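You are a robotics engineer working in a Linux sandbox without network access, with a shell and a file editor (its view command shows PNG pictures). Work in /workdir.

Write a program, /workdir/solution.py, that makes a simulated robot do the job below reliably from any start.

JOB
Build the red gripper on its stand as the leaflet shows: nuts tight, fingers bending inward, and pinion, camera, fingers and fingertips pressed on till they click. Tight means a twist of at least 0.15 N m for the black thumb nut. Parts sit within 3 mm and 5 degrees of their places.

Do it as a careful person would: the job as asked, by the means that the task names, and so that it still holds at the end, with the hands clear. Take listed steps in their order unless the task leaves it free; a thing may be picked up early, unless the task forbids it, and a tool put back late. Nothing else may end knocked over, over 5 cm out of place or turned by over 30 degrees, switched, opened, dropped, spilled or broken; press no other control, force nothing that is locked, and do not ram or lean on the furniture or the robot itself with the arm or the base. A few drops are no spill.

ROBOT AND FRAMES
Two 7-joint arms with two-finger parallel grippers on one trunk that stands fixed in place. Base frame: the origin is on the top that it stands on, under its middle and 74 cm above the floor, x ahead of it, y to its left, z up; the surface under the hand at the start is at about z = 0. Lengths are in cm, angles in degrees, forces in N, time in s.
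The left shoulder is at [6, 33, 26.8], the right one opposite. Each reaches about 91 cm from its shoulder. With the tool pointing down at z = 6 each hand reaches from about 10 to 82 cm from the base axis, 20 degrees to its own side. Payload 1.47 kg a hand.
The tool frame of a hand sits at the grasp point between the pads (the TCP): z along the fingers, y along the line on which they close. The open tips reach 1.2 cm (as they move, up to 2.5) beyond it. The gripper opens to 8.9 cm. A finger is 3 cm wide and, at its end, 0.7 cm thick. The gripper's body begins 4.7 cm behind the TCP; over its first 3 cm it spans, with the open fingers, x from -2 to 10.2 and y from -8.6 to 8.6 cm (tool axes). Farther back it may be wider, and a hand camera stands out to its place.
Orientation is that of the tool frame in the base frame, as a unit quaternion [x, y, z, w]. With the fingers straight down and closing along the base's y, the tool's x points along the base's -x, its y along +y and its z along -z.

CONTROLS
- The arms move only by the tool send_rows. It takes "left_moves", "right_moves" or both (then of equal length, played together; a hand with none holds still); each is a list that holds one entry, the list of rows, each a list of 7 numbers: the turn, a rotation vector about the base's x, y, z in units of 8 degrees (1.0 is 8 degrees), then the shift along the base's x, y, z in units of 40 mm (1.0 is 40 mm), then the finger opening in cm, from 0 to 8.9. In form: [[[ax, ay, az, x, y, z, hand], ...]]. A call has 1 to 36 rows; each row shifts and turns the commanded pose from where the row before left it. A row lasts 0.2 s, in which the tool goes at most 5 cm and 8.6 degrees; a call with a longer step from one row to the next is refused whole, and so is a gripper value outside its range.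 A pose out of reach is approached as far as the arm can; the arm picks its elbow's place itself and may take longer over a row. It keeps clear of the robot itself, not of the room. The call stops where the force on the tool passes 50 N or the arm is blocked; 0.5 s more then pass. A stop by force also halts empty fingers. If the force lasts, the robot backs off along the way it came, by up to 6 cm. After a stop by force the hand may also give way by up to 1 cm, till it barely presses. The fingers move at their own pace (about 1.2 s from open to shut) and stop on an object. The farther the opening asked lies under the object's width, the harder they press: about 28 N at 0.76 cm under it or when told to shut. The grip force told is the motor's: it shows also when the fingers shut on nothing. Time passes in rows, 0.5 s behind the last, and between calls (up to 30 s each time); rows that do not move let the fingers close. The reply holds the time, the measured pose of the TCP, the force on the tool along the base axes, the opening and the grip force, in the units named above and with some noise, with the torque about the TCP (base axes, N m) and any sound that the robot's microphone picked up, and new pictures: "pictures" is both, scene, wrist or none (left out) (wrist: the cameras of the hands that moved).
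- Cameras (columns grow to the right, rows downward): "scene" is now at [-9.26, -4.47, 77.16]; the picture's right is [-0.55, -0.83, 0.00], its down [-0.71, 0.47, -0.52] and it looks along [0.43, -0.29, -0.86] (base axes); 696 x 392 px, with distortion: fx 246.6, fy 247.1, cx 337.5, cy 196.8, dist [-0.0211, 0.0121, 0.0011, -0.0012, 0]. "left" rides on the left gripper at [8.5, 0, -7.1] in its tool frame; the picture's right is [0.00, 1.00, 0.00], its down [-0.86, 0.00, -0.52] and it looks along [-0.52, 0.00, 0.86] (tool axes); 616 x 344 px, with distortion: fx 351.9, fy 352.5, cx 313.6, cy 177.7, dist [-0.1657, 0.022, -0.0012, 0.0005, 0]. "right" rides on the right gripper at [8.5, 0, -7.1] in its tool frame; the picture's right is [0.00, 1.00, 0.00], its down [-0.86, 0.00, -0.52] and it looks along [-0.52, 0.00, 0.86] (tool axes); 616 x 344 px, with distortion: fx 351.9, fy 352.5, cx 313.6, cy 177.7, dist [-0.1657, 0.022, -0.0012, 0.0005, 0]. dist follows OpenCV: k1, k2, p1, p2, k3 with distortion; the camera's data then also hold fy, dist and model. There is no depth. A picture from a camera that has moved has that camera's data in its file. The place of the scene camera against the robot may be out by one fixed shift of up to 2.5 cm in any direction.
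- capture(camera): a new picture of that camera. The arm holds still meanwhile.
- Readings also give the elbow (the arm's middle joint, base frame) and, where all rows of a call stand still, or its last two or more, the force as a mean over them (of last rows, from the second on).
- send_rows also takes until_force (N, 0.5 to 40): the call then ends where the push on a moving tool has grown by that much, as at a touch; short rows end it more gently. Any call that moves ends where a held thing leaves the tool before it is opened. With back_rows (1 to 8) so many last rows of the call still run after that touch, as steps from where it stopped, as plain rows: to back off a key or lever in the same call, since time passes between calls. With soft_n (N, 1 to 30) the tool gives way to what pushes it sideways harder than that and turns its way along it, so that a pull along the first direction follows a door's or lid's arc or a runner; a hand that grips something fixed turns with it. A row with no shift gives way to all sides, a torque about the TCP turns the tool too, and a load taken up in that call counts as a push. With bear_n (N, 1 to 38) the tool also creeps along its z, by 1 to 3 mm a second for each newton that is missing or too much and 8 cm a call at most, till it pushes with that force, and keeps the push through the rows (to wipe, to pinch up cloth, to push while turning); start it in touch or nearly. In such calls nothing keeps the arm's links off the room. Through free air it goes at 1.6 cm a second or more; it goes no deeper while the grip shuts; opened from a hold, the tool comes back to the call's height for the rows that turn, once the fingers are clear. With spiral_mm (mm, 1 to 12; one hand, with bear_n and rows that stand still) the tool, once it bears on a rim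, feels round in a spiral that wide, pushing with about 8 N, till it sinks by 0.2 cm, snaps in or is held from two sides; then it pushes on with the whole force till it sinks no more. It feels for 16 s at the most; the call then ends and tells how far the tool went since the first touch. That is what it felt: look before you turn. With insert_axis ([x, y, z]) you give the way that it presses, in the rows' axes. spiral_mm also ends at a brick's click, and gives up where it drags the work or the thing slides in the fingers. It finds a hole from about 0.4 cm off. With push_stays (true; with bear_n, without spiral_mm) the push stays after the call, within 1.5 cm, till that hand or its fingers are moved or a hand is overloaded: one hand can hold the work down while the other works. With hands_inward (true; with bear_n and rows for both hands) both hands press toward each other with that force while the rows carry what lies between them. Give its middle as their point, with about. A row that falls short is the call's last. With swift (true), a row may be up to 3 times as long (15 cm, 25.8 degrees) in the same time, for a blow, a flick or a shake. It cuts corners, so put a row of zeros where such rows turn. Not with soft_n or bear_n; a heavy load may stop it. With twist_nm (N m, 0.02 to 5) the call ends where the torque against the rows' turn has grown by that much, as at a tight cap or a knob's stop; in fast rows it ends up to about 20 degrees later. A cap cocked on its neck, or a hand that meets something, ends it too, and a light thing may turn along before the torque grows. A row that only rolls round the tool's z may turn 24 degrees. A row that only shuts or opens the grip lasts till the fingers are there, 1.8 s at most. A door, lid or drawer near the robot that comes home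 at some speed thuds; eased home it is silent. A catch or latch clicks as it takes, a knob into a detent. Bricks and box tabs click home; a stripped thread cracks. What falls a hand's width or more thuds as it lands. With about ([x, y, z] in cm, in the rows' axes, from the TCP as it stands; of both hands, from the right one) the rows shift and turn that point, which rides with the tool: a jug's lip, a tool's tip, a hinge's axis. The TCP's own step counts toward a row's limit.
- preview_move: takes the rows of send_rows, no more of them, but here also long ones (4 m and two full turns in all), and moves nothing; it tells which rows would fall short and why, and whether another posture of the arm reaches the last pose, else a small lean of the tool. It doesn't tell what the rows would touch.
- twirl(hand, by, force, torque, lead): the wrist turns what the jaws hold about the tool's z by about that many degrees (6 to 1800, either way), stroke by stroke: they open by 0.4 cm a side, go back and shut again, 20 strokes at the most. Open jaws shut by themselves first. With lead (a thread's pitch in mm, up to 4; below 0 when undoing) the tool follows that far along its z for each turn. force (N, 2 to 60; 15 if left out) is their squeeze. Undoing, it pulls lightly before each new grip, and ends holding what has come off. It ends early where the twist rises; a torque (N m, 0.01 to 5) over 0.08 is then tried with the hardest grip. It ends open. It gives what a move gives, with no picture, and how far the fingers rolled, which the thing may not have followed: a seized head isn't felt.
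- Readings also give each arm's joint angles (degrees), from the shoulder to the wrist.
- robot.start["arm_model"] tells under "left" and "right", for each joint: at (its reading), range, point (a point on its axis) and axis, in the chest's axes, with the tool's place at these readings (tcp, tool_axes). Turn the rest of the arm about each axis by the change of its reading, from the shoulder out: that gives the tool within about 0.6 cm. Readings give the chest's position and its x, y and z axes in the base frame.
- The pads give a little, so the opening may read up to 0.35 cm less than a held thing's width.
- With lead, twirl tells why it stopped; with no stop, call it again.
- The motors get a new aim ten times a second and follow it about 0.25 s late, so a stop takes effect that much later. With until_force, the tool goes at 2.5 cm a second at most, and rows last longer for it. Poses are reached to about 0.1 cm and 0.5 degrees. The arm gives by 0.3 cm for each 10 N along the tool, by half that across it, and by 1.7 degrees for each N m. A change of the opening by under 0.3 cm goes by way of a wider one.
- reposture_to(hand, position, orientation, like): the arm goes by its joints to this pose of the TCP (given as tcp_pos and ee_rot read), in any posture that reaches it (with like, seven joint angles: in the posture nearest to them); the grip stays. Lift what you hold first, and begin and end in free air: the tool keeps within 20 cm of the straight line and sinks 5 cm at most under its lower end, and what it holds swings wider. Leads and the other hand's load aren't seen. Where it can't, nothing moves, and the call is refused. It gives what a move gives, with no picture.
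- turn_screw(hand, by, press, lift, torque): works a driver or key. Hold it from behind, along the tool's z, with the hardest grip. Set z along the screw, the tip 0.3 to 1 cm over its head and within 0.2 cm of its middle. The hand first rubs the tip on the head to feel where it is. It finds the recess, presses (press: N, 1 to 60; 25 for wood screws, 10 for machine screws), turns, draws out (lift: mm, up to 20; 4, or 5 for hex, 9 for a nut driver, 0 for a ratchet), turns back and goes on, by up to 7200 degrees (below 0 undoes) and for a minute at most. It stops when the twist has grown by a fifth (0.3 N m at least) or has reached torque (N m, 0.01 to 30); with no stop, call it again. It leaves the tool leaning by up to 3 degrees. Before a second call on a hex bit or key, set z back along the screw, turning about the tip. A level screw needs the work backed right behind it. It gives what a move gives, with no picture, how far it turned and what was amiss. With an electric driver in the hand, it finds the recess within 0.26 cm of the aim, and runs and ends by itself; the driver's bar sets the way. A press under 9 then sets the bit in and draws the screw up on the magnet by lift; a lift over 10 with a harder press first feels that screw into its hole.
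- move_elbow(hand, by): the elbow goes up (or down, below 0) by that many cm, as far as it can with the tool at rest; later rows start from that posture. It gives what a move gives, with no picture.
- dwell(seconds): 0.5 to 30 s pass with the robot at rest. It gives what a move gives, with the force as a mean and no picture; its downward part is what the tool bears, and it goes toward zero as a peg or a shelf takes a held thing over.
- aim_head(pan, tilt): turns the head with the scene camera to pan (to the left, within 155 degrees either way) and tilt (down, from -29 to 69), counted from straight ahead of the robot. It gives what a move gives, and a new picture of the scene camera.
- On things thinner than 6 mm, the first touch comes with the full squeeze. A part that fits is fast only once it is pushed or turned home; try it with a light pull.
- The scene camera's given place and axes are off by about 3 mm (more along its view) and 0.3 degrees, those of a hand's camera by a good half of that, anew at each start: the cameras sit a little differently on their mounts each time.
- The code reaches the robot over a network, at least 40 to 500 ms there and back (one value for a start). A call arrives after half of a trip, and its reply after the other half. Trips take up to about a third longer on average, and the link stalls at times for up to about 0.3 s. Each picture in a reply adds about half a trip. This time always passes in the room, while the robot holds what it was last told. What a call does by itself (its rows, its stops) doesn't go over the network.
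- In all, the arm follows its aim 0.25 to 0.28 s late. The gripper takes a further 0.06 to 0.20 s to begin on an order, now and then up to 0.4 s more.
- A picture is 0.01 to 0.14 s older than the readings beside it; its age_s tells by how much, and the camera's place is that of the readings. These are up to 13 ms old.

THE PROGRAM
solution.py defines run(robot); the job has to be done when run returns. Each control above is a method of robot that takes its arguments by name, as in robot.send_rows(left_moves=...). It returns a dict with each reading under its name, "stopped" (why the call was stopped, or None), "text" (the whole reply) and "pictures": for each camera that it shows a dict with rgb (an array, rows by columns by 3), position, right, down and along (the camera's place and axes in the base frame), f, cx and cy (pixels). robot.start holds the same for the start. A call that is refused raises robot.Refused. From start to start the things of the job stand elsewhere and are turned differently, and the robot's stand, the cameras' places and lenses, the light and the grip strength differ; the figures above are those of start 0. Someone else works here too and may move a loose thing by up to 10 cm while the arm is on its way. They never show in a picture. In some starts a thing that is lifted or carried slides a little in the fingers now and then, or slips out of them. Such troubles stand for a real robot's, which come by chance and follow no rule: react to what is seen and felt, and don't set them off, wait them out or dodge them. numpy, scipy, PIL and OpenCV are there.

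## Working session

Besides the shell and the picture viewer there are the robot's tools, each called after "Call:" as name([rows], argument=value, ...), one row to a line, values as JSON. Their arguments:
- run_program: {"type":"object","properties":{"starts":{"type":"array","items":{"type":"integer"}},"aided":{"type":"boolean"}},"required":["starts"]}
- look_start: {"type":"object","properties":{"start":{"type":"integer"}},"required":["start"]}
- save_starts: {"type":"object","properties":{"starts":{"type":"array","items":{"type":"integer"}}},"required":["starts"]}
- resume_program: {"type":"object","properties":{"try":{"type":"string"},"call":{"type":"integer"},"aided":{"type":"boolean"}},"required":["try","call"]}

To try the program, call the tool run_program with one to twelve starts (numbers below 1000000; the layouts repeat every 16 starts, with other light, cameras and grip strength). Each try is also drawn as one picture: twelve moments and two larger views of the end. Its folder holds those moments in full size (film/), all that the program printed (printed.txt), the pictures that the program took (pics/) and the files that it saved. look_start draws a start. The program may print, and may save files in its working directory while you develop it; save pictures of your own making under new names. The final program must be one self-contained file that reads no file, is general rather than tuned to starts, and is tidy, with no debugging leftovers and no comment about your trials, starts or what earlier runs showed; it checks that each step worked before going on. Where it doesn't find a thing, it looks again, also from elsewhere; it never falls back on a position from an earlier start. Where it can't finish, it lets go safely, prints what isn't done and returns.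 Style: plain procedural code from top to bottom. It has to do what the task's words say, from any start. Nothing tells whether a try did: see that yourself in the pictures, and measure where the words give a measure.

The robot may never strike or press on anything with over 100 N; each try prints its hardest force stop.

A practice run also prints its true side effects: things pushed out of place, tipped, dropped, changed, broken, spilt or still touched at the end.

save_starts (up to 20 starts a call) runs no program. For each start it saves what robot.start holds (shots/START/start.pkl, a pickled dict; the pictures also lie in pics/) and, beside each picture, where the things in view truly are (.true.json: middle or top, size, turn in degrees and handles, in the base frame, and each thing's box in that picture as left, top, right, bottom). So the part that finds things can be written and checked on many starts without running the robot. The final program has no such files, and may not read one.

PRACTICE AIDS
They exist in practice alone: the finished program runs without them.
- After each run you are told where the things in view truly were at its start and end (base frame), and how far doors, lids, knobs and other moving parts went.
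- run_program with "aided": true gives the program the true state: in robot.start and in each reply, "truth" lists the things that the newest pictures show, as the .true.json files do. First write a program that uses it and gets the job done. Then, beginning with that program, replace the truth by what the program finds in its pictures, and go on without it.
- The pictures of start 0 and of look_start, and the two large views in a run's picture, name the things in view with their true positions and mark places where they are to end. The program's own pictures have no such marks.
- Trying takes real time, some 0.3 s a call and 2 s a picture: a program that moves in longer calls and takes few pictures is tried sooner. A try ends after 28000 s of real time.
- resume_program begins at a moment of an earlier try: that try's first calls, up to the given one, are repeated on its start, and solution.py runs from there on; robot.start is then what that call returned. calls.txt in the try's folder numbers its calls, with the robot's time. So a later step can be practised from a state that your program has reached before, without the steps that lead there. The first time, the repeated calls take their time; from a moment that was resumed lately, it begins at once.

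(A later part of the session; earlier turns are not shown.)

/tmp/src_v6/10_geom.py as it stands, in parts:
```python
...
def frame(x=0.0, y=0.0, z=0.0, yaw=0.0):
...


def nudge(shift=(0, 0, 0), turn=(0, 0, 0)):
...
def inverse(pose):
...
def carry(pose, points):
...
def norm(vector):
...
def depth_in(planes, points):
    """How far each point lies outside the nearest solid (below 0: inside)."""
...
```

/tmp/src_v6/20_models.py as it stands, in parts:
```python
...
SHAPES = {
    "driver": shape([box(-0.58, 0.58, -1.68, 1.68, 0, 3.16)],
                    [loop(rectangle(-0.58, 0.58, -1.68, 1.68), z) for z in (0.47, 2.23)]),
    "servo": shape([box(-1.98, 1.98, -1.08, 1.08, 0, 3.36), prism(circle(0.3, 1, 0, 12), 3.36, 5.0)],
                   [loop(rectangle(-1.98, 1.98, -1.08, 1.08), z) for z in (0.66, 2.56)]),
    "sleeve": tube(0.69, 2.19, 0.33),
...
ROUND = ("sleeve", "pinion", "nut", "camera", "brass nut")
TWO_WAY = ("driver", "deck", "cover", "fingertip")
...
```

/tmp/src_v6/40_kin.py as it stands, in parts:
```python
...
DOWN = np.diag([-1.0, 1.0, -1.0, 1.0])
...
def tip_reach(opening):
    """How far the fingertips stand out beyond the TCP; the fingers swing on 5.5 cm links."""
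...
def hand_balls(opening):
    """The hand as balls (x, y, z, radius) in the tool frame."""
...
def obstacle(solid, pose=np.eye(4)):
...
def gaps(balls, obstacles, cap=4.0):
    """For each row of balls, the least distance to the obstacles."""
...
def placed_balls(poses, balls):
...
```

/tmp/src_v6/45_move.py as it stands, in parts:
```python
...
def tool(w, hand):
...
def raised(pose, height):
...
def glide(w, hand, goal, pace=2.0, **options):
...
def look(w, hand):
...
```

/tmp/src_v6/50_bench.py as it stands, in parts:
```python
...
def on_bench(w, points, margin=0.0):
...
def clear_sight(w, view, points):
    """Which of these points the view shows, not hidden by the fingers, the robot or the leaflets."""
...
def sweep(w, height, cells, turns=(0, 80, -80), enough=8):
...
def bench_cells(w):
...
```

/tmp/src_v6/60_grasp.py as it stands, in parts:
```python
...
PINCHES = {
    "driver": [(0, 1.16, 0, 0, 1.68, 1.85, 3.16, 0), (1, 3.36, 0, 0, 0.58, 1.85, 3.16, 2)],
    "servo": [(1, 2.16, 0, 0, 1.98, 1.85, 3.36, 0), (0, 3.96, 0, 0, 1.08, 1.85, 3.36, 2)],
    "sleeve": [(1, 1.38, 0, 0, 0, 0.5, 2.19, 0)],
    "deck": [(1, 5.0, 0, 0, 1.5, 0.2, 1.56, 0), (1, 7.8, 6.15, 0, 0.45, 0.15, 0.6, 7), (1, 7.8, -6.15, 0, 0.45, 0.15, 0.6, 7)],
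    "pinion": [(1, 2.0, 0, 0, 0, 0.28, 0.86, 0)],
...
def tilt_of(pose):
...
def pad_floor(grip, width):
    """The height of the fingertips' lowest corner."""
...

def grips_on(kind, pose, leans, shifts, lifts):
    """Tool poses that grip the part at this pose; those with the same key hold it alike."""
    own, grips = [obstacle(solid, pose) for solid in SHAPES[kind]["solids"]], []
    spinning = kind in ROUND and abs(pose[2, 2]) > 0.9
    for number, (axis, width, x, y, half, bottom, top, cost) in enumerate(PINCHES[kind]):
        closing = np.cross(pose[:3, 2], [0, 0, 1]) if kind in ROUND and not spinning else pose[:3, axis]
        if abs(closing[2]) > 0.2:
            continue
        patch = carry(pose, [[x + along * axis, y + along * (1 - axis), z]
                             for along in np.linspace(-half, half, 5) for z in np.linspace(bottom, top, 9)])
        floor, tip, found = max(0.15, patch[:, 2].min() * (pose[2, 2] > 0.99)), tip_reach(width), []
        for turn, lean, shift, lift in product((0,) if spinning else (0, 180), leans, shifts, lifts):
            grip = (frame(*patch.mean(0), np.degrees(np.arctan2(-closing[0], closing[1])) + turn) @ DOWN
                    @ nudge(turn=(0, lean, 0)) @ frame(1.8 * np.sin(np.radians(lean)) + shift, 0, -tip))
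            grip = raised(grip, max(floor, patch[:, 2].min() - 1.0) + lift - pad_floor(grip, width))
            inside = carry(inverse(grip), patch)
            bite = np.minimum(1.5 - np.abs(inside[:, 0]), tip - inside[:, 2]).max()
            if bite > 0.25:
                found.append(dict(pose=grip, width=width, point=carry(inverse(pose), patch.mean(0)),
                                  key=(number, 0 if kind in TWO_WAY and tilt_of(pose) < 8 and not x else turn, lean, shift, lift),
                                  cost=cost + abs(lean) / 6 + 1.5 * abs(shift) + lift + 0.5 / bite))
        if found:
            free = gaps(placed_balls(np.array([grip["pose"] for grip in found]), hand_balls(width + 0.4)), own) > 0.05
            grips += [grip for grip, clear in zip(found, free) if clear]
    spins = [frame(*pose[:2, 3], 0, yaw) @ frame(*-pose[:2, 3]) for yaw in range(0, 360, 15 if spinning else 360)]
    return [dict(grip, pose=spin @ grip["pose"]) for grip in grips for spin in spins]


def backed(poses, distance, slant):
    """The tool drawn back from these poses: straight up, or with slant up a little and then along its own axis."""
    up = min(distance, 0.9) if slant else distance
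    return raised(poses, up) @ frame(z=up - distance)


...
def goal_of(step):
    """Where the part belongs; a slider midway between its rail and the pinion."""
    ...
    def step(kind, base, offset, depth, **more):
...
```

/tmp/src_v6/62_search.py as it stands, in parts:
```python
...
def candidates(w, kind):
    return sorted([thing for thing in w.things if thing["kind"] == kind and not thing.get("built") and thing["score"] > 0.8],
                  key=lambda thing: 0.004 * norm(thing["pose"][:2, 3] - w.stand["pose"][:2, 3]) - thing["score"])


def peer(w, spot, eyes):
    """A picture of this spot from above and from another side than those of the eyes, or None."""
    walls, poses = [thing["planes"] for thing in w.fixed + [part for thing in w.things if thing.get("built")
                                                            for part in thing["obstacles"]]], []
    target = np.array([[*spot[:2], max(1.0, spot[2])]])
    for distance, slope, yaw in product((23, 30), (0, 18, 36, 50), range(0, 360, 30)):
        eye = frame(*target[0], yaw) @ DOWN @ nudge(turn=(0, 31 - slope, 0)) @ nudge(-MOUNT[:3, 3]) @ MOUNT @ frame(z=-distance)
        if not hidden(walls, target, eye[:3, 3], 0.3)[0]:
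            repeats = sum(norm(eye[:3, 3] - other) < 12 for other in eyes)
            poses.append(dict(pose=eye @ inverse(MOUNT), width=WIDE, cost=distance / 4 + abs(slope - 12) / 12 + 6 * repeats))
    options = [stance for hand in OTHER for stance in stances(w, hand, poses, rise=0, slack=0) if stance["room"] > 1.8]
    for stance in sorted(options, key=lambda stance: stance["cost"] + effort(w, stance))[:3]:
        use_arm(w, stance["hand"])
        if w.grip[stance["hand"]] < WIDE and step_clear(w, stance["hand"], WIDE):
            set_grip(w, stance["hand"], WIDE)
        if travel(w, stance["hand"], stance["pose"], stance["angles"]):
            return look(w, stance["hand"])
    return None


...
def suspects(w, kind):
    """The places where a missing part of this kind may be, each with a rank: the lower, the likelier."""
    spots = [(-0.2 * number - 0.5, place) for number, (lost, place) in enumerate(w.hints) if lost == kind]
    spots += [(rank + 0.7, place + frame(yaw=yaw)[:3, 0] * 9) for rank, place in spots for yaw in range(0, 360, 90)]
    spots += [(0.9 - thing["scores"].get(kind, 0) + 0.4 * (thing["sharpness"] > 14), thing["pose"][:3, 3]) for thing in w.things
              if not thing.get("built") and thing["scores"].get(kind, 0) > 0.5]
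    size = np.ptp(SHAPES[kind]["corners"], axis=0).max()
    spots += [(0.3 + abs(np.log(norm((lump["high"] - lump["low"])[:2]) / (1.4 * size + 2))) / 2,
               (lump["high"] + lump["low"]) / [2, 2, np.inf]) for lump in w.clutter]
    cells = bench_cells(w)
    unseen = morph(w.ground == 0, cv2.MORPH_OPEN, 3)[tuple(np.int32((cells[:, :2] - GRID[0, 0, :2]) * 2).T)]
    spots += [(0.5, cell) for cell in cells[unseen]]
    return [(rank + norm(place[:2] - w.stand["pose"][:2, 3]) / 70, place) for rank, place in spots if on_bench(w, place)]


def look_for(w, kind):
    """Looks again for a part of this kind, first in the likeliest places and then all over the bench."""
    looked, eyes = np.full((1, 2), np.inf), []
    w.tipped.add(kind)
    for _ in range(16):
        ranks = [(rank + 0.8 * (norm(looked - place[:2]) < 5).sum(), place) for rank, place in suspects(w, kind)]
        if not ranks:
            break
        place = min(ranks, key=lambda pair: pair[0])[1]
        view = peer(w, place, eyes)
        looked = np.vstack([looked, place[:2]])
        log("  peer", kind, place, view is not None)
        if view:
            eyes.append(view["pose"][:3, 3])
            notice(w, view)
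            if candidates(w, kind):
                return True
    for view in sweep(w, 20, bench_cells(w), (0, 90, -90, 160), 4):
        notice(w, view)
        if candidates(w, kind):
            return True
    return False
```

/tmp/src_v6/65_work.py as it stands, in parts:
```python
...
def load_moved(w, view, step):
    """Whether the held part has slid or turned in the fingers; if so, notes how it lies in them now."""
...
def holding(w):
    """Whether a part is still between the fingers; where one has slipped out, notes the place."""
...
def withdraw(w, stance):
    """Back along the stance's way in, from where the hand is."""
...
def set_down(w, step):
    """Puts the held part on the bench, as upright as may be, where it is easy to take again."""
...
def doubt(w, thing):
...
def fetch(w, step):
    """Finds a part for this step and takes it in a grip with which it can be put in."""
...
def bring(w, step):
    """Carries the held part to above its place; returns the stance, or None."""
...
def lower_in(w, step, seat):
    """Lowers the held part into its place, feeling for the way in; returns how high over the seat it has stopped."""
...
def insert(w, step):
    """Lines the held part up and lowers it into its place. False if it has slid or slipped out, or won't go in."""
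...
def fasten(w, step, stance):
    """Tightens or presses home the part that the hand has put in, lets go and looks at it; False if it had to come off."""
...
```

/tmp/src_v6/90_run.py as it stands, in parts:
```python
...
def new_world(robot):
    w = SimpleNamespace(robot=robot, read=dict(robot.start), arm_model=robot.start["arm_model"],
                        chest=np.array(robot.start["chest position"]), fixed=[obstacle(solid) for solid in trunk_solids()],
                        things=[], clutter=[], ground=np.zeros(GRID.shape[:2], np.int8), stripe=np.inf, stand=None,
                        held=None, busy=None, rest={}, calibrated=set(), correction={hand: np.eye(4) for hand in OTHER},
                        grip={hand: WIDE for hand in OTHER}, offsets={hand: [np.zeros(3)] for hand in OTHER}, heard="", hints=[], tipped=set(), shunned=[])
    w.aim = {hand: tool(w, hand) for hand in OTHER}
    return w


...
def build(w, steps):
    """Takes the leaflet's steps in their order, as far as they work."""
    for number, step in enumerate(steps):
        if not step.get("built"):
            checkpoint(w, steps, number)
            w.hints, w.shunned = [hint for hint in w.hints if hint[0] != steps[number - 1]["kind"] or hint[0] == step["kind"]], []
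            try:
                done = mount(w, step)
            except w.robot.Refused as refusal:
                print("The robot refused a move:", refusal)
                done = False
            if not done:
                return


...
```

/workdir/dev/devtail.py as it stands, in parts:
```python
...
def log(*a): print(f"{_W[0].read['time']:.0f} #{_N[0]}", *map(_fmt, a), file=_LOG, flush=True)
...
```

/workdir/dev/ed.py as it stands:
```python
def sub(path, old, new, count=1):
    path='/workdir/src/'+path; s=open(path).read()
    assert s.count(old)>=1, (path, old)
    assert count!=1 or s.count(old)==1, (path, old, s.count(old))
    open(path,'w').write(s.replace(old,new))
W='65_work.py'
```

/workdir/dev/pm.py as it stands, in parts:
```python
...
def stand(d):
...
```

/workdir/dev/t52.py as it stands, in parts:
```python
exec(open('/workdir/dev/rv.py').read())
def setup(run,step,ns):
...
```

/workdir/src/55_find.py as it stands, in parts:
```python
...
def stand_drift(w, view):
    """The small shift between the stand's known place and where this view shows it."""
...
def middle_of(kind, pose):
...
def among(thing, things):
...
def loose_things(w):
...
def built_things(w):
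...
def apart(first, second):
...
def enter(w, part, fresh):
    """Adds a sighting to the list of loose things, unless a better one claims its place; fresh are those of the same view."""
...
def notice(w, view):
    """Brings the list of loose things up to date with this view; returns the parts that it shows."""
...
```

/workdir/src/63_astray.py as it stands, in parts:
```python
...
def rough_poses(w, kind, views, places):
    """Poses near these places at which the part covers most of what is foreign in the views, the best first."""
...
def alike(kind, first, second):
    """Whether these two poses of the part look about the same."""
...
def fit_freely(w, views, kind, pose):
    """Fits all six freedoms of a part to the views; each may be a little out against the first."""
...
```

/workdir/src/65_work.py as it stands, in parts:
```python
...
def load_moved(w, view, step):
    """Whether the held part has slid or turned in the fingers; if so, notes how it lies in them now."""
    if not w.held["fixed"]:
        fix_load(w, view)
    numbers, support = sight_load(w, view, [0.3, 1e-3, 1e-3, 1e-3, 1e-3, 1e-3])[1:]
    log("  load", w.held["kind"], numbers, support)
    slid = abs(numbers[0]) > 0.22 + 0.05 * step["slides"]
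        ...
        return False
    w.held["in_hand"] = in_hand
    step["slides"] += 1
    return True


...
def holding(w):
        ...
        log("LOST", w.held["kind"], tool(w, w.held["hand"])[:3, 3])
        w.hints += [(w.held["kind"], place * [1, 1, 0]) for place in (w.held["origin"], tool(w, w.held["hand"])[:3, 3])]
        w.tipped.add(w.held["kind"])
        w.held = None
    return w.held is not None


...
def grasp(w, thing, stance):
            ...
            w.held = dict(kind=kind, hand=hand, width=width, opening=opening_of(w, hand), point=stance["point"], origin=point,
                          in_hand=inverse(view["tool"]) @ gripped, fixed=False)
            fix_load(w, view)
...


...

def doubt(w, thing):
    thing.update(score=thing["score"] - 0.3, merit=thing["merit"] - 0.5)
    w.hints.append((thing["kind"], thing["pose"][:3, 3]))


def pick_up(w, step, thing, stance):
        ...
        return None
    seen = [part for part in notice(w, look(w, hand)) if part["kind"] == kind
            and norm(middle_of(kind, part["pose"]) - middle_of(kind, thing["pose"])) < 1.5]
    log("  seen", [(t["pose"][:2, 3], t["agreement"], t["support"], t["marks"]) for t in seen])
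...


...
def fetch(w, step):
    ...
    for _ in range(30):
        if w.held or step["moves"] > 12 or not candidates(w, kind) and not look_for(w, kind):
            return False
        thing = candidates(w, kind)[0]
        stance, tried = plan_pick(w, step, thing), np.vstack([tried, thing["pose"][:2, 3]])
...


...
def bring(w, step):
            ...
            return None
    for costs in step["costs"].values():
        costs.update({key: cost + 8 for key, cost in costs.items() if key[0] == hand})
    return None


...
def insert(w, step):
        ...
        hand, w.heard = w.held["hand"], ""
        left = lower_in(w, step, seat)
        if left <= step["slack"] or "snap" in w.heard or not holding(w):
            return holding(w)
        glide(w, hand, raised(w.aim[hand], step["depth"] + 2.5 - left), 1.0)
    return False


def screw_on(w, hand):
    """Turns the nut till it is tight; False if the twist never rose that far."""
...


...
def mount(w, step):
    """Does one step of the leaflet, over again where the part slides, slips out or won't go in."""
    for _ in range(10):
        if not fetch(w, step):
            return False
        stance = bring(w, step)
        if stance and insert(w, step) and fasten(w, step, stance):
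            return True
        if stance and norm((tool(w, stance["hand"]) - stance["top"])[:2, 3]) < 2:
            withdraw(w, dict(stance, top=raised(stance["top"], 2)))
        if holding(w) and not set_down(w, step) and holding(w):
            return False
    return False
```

View /workdir/v/a.png

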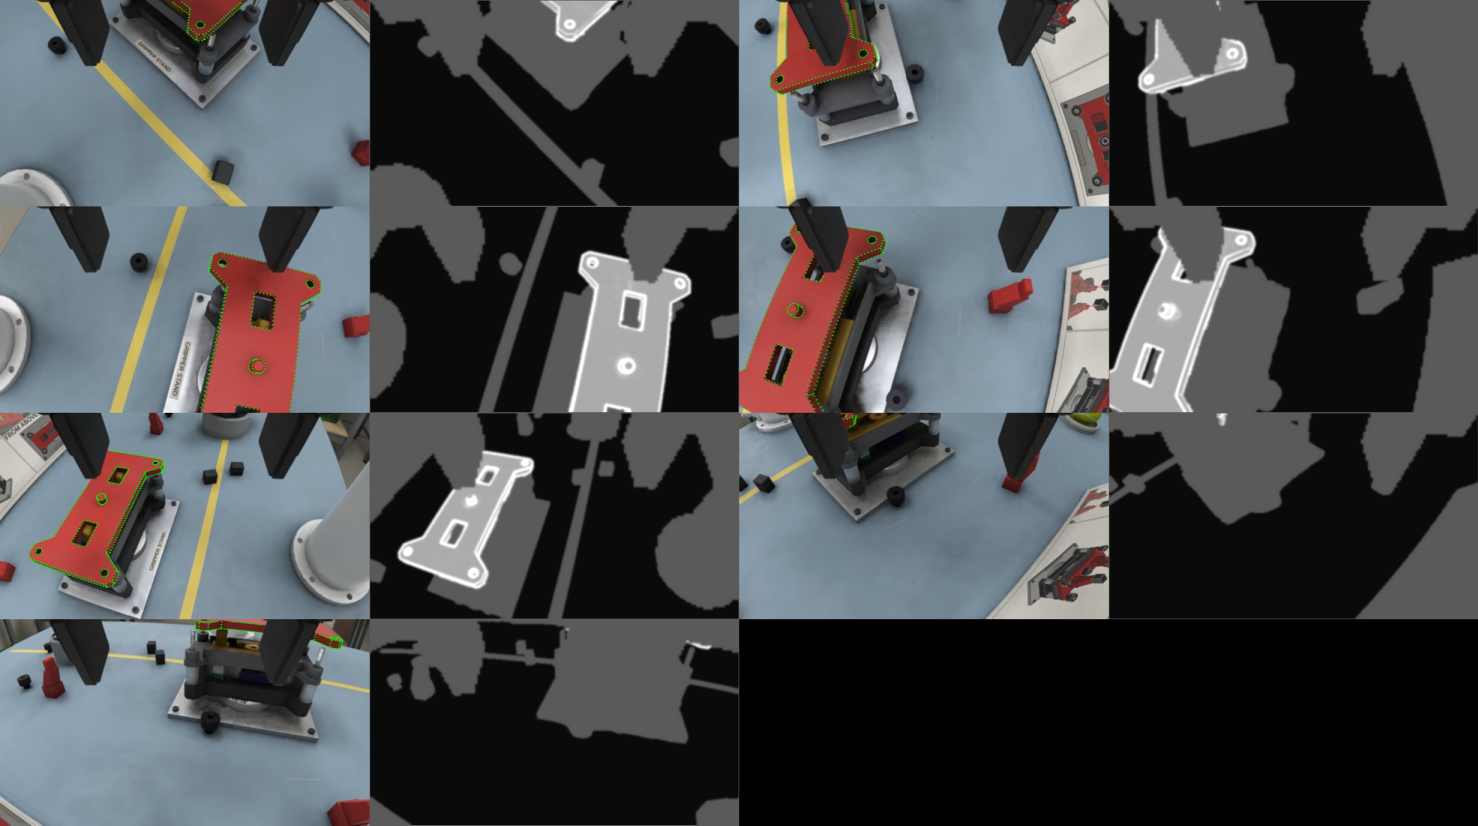

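```bash
cd /workdir && git mv 2>/dev/null; mv src/63_astray.py src/61_astray.py && cat > /tmp/e3.py <<'E'
import sys; sys.path.insert(0,'/workdir/dev')
from ed import sub,W
F='61_astray.py'
s=open('/workdir/src/'+F).read()
s+='''

def find_astray(w, kind, views):
    """Adds the dropped part to the loose things if the views bear out a pose for it; returns the likeliest place, if any."""
    views = [dict(view, pose=inverse(stand_drift(w, view)) @ view["pose"]) for view in views]
    rough = rough_poses(w, kind, views, [place for lost, place in w.hints if lost == kind])
    fits = [fit_freely(w, views, kind, pose) + (merit,) for pose, merit in rough]
    if not fits:
        return None
    pose, support, merit = max(fits, key=lambda found: found[1] + 0.3 * found[2] / rough[0][1])
    corners = carry(pose, SHAPES[kind]["corners"])
    witnesses = sum(clear_sight(w, view, corners).mean() > 0.6 for view in views)
    log("  astray?", kind, middle_of(kind, pose), pose[:3, 2], support, merit, rough[0][1], witnesses, len(rough))
    if support > 0.5 and witnesses > 2 and corners[:, 2].min() > -0.3:
        enter(w, dict(kind=kind, pose=pose, score=0.5 + support, scores={kind: 0.5 + support}, sharpness=12), [])
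    return middle_of(kind, pose)
'''
open('/workdir/src/'+F,'w').write(s)
F='62_search.py'
sub(F,'''    return sorted([thing for thing in w.things if thing["kind"] == kind and not thing.get("built") and thing["score"] > 0.8],
                  key=lambda thing: 0.004 * norm(thing["pose"][:2, 3] - w.stand["pose"][:2, 3]) - thing["score"])''',
'''    """The loose parts of this kind: first one that lies on the stand, then the surest and nearest."""
    distance = lambda thing: apart(thing, w.stand)
    return sorted([thing for thing in loose_things(w) if thing["kind"] == kind and thing["score"] > 0.8],
                  key=lambda thing: 0.004 * distance(thing) - thing["score"] - (middle_of(kind, thing["pose"])[2] > 3))''')
sub(F,'''    walls, poses = [thing["planes"] for thing in w.fixed + [part for thing in w.things if thing.get("built")
                                                            for part in thing["obstacles"]]], []
    target = np.array([[*spot[:2], max(1.0, spot[2])]])
''','''    solids, poses = [solid for thing in built_things(w) for solid in thing["obstacles"]], []
    column = np.array([[*spot[:2], z] for z in np.arange(max(1.0, spot[2]), 17, 0.5)])
    buried = np.flatnonzero(depth_in([solid["planes"] for solid in solids], column) < 0.4)
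    target, walls = column[[buried.max(initial=-1) + 1]], [solid["planes"] for solid in w.fixed + solids]
''')
sub(F,'''    spots = [(-0.2 * number - 0.5, place) for number, (lost, place) in enumerate(w.hints) if lost == kind]
''','''    hints = [place for lost, place in w.hints[::-1] if lost == kind]
    spots = [(0.2 * age - 0.5, place) for age, place in enumerate(hints)]
''')
sub(F,'''thing["pose"][:3, 3]) for thing in w.things
              if not thing.get("built") and thing["scores"].get(kind, 0) > 0.5]''','''thing["pose"][:3, 3])
              for thing in loose_things(w) if thing["scores"].get(kind, 0) > 0.5 and not among(thing, candidates(w, kind))]''')
sub(F,'''    return [(rank + norm(place[:2] - w.stand["pose"][:2, 3]) / 70, place) for rank, place in spots if on_bench(w, place)]''',
'''    remote = lambda place: min([norm((place - hint)[:2]) / 25 for hint in hints] or [norm(place[:2] - w.stand["pose"][:2, 3]) / 70])
    return [(rank + remote(place), place) for rank, place in spots if on_bench(w, place)]''')
s=open('/workdir/src/'+F).read(); i=s.index('def look_for(w, kind):')
s=s[:i]+'''def look_for(w, kind):
    """Looks for one more part of this kind, first in the likeliest places and then all over the bench."""
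    known, views, guess = len(candidates(w, kind)), [], None
    w.tipped.add(kind)
    for _ in range(18):
        ranks = suspects(w, kind) + [(-1.7, guess)] * (guess is not None)
        ranks = [(rank + 0.8 * sum(norm((place - other)[:2]) < 4 for other in w.looked), place) for rank, place in ranks]
        if not ranks:
            break
        place = min(ranks, key=lambda pair: pair[0])[1]
        view = peer(w, place, [view["pose"][:3, 3] for view in views])
        w.looked.append(place)
        log("  peer", kind, place, view is not None)
        if view:
            views.append(view)
            notice(w, view)
            if kind in w.dropped and len(views) > 1 and len(candidates(w, kind)) <= known:
                guess = find_astray(w, kind, views[-6:])
            if len(candidates(w, kind)) > known:
                return True
    for view in sweep(w, 20, bench_cells(w), (0, 90, -90, 160), 4):
        notice(w, view)
        if len(candidates(w, kind)) > known:
            return True
    return False
'''
open('/workdir/src/'+F,'w').write(s)

# grips with a sloping closing line
F='60_grasp.py'
s=open('/workdir/src/'+F).read(); i=s.index('def grips_on('); j=s.index('def backed(')
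s=s[:i]+'''def grips_on(kind, pose, leans, shifts, lifts):
    """Tool poses that grip the part at this pose; those with the same key hold it alike."""
    own, grips = [obstacle(solid, pose) for solid in SHAPES[kind]["solids"]], []
    spinning, lowest = kind in ROUND and abs(pose[2, 2]) > 0.98, min(solid["low"][2] for solid in own)
    for number, (axis, width, x, y, half, bottom, top, cost) in enumerate(PINCHES[kind]):
        closing = np.cross(pose[:3, 2], [0, 0, 1]) if kind in ROUND and not spinning else pose[:3, axis]
        slope = 0 if spinning or abs(closing[2]) < 0.12 else np.degrees(np.arcsin(closing[2]))
        if abs(slope) > 46:
            continue
        patch = carry(pose, [[x + along * axis, y + along * (1 - axis), z]
                             for along in np.linspace(-half, half, 5) for z in np.linspace(bottom, top, 9)])
        level = frame(*patch.mean(0), np.degrees(np.arctan2(-closing[0], closing[1])))
        sloped = level @ nudge(turn=(slope, 0, 0)) @ inverse(level)
        patch, tip, found = carry(inverse(sloped), patch), tip_reach(width), []
        floor = max(0.15, lowest + 0.15, patch[:, 2].min() - 1.0 * (pose[2, 2] < 0.99))
        for turn, lean, shift, lift in product((0,) if spinning else (0, 180), leans, shifts, lifts):
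            grip = level @ frame(yaw=turn) @ DOWN @ nudge(turn=(0, lean, 0)) @ frame(1.8 * np.sin(np.radians(lean)) + shift, 0, -tip)
            grip = raised(grip, floor + lift - pad_floor(grip, width))
            inside = carry(inverse(grip), patch)
            bite = np.minimum(1.5 - np.abs(inside[:, 0]), tip - inside[:, 2]).max()
            if bite > 0.25 and pad_floor(sloped @ grip, width) - (width / 2 + 1.2) * np.sin(np.radians(abs(slope))) > 0.1:
                found.append(dict(pose=sloped @ grip, width=width, point=carry(inverse(pose), patch.mean(0)),
                                  key=(number, 0 if kind in TWO_WAY and tilt_of(pose) < 8 and not x else turn, lean, shift, lift),
                                  cost=cost + abs(lean) / 6 + abs(slope) / 10 + 1.5 * abs(shift) + lift + 0.5 / bite))
        if found:
            free = gaps(placed_balls(np.array([grip["pose"] for grip in found]), hand_balls(width + 0.4)), own) > 0.05
            grips += [grip for grip, clear in zip(found, free) if clear]
    spins = [frame(*pose[:2, 3], 0, yaw) @ frame(*-pose[:2, 3]) for yaw in range(0, 360, 15 if spinning else 360)]
    return [dict(grip, pose=spin @ grip["pose"]) for grip in grips for spin in spins]


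'''+s[j:]
open('/workdir/src/'+F,'w').write(s)

sub(W,'''        w.hints += [(w.held["kind"], place * [1, 1, 0]) for place in (w.held["origin"], tool(w, w.held["hand"])[:3, 3])]
        w.tipped.add(w.held["kind"])
        w.held = None''','''        kind, start, end = w.held["kind"], w.held["origin"], tool(w, w.held["hand"])[:3, 3]
        w.hints += [(kind, place * [1, 1, 0]) for place in np.linspace(end, start, 1 + int(norm((end - start)[:2]) / 9 + 0.5))[::-1]]
        w.dropped.add(kind)
        w.held, w.looked, w.missing = None, [], True''')
sub(W,'''def doubt(w, thing):
    thing.update(score=thing["score"] - 0.3, merit=thing["merit"] - 0.5)
    w.hints.append((thing["kind"], thing["pose"][:3, 3]))
''','''def doubt(thing):
    thing.update(score=thing["score"] - 0.3, merit=thing["merit"] - 0.5)
''')
sub(W,'''    seen = [part for part in notice(w, look(w, hand)) if part["kind"] == kind
            and norm(middle_of(kind, part["pose"]) - middle_of(kind, thing["pose"])) < 1.5]''','''    seen = [part for part in notice(w, look(w, hand)) if part["kind"] == kind and apart(part, thing) < 1.5]''')
sub(W,'''        doubt(w, thing)
        w.shunned.append((hand, stance["top_angles"]))''','''        doubt(thing)
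        w.refuted.append(thing)
        w.shunned.append((hand, stance["top_angles"]))''')
sub(W,'''        if w.held or step["moves"] > 12 or not candidates(w, kind) and not look_for(w, kind):
            return False
''','''        if w.missing or not candidates(w, kind):
            w.missing = False
            look_for(w, kind)
        if w.held or step["moves"] > 12 or not candidates(w, kind):
            return False
''')
sub(W,"            doubt(w, thing)\n            continue","            doubt(thing)\n            continue")
sub(W,'''        left = lower_in(w, step, seat)
        if left <= step["slack"] or "snap" in w.heard or not holding(w):
            return holding(w)
        glide(w, hand, raised(w.aim[hand], step["depth"] + 2.5 - left), 1.0)
    return False''','''        left = lower_in(w, step, seat)
        if left <= step["slack"] or "snap" in w.heard or not holding(w):
            return holding(w)
        if load_moved(w, look(w, hand), step):
            pose = tool(w, hand) @ w.held["in_hand"]
            return tilt_of(pose) < 4 and norm((pose - goal_of(step))[:3, 3]) < step["slack"]
        glide(w, hand, raised(w.aim[hand], step["depth"] + 2.5 - left), 1.0)
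    return False''')
sub(W,'''    for costs in step["costs"].values():
        costs.update({key: cost + 8 for key, cost in costs.items() if key[0] == hand})
    return None''','''    for costs in step["costs"].values() if not w.held["slid"] else ():
        costs.update({key: cost + 8 for key, cost in costs.items() if key[0] == hand})
    return None''')
sub(W,'''    w.held["in_hand"] = in_hand
    step["slides"] += 1''','''    w.held.update(in_hand=in_hand, slid=w.held["slid"] + 1)
    step["slides"] += 1''')
sub(W,"fixed=False)","fixed=False, slid=0)")
sub(W,'''    for _ in range(10):
        if not fetch(w, step):
            return False
        stance = bring(w, step)
        if stance and insert(w, step) and fasten(w, step, stance):
            return True
        if stance and norm((tool(w, stance["hand"]) - stance["top"])[:2, 3]) < 2:
            withdraw(w, dict(stance, top=raised(stance["top"], 2)))
        if holding(w) and not set_down(w, step) and holding(w):
            return False
    return False''','''    for _ in range(14):
        if not holding(w) and not fetch(w, step):
            return False
        slid, stance = w.held["slid"], bring(w, step)
        if stance and insert(w, step) and fasten(w, step, stance):
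            return True
        if stance and norm((tool(w, stance["hand"]) - stance["top"])[:2, 3]) < 2:
            withdraw(w, dict(stance, top=raised(stance["top"], 2)))
        if holding(w) and slid < w.held["slid"] < 3 and (step["kind"] != "nut" or on_axis(w.held["in_hand"])):
            continue
        if holding(w) and not set_down(w, step) and holding(w):
            return False
    return False''')
sub(W,'''def screw_on(w, hand):''','''def on_axis(in_hand):
    """Whether a roll of the wrist would turn the held part about its own axis."""
    return norm(in_hand[:2, 3]) < 0.18 and norm(in_hand[:2, 2]) < 0.05


def screw_on(w, hand):''')
F='90_run.py'
sub(F,'''heard="", hints=[], tipped=set(), shunned=[])''','''heard="",
                        hints=[], looked=[], refuted=[], shunned=[], tipped=set(), dropped=set(), missing=False)''')
sub(F,'''            w.hints, w.shunned = [hint for hint in w.hints if hint[0] != steps[number - 1]["kind"] or hint[0] == step["kind"]], []
''','''            w.looked, w.shunned = [], []
''')
E
python3 /tmp/e3.py; grep -n "w.hints\|w.missing\|w.dropped" src/*.py | cut -c1-170
```

```text
src/55_find.py:429:            w.hints.append((thing["kind"], thing["pose"][:3, 3]))
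src/61_astray.py:86:    rough = rough_poses(w, kind, views, [place for lost, place in w.hints if lost == kind])
src/62_search.py:38:    hints = [place for lost, place in w.hints[::-1] if lost == kind]
src/62_search.py:69:            if kind in w.dropped and len(views) > 1 and len(candidates(w, kind)) <= known:
src/65_work.py:113:        w.hints += [(kind, place * [1, 1, 0]) for place in np.linspace(end, start, 1 + int(norm((end - start)[:2]) / 9 + 0.5))[::-1]]
src/65_work.py:114:        w.dropped.add(kind)
src/65_work.py:115:        w.held, w.looked, w.missing = None, [], True
src/65_work.py:294:        if w.missing or not candidates(w, kind):
src/65_work.py:295:            w.missing = False
```

```bash
cd /workdir && wc -l src/*.py dev/devtail.py
```

```text
   138 src/10_geom.py
    72 src/20_models.py
   125 src/30_edges.py
   168 src/40_kin.py
    93 src/45_move.py
   142 src/47_travel.py
    96 src/50_bench.py
   439 src/55_find.py
   221 src/60_grasp.py
    96 src/61_astray.py
    77 src/62_search.py
   543 src/65_work.py
    78 src/90_run.py
    43 dev/devtail.py
  2331 total
```

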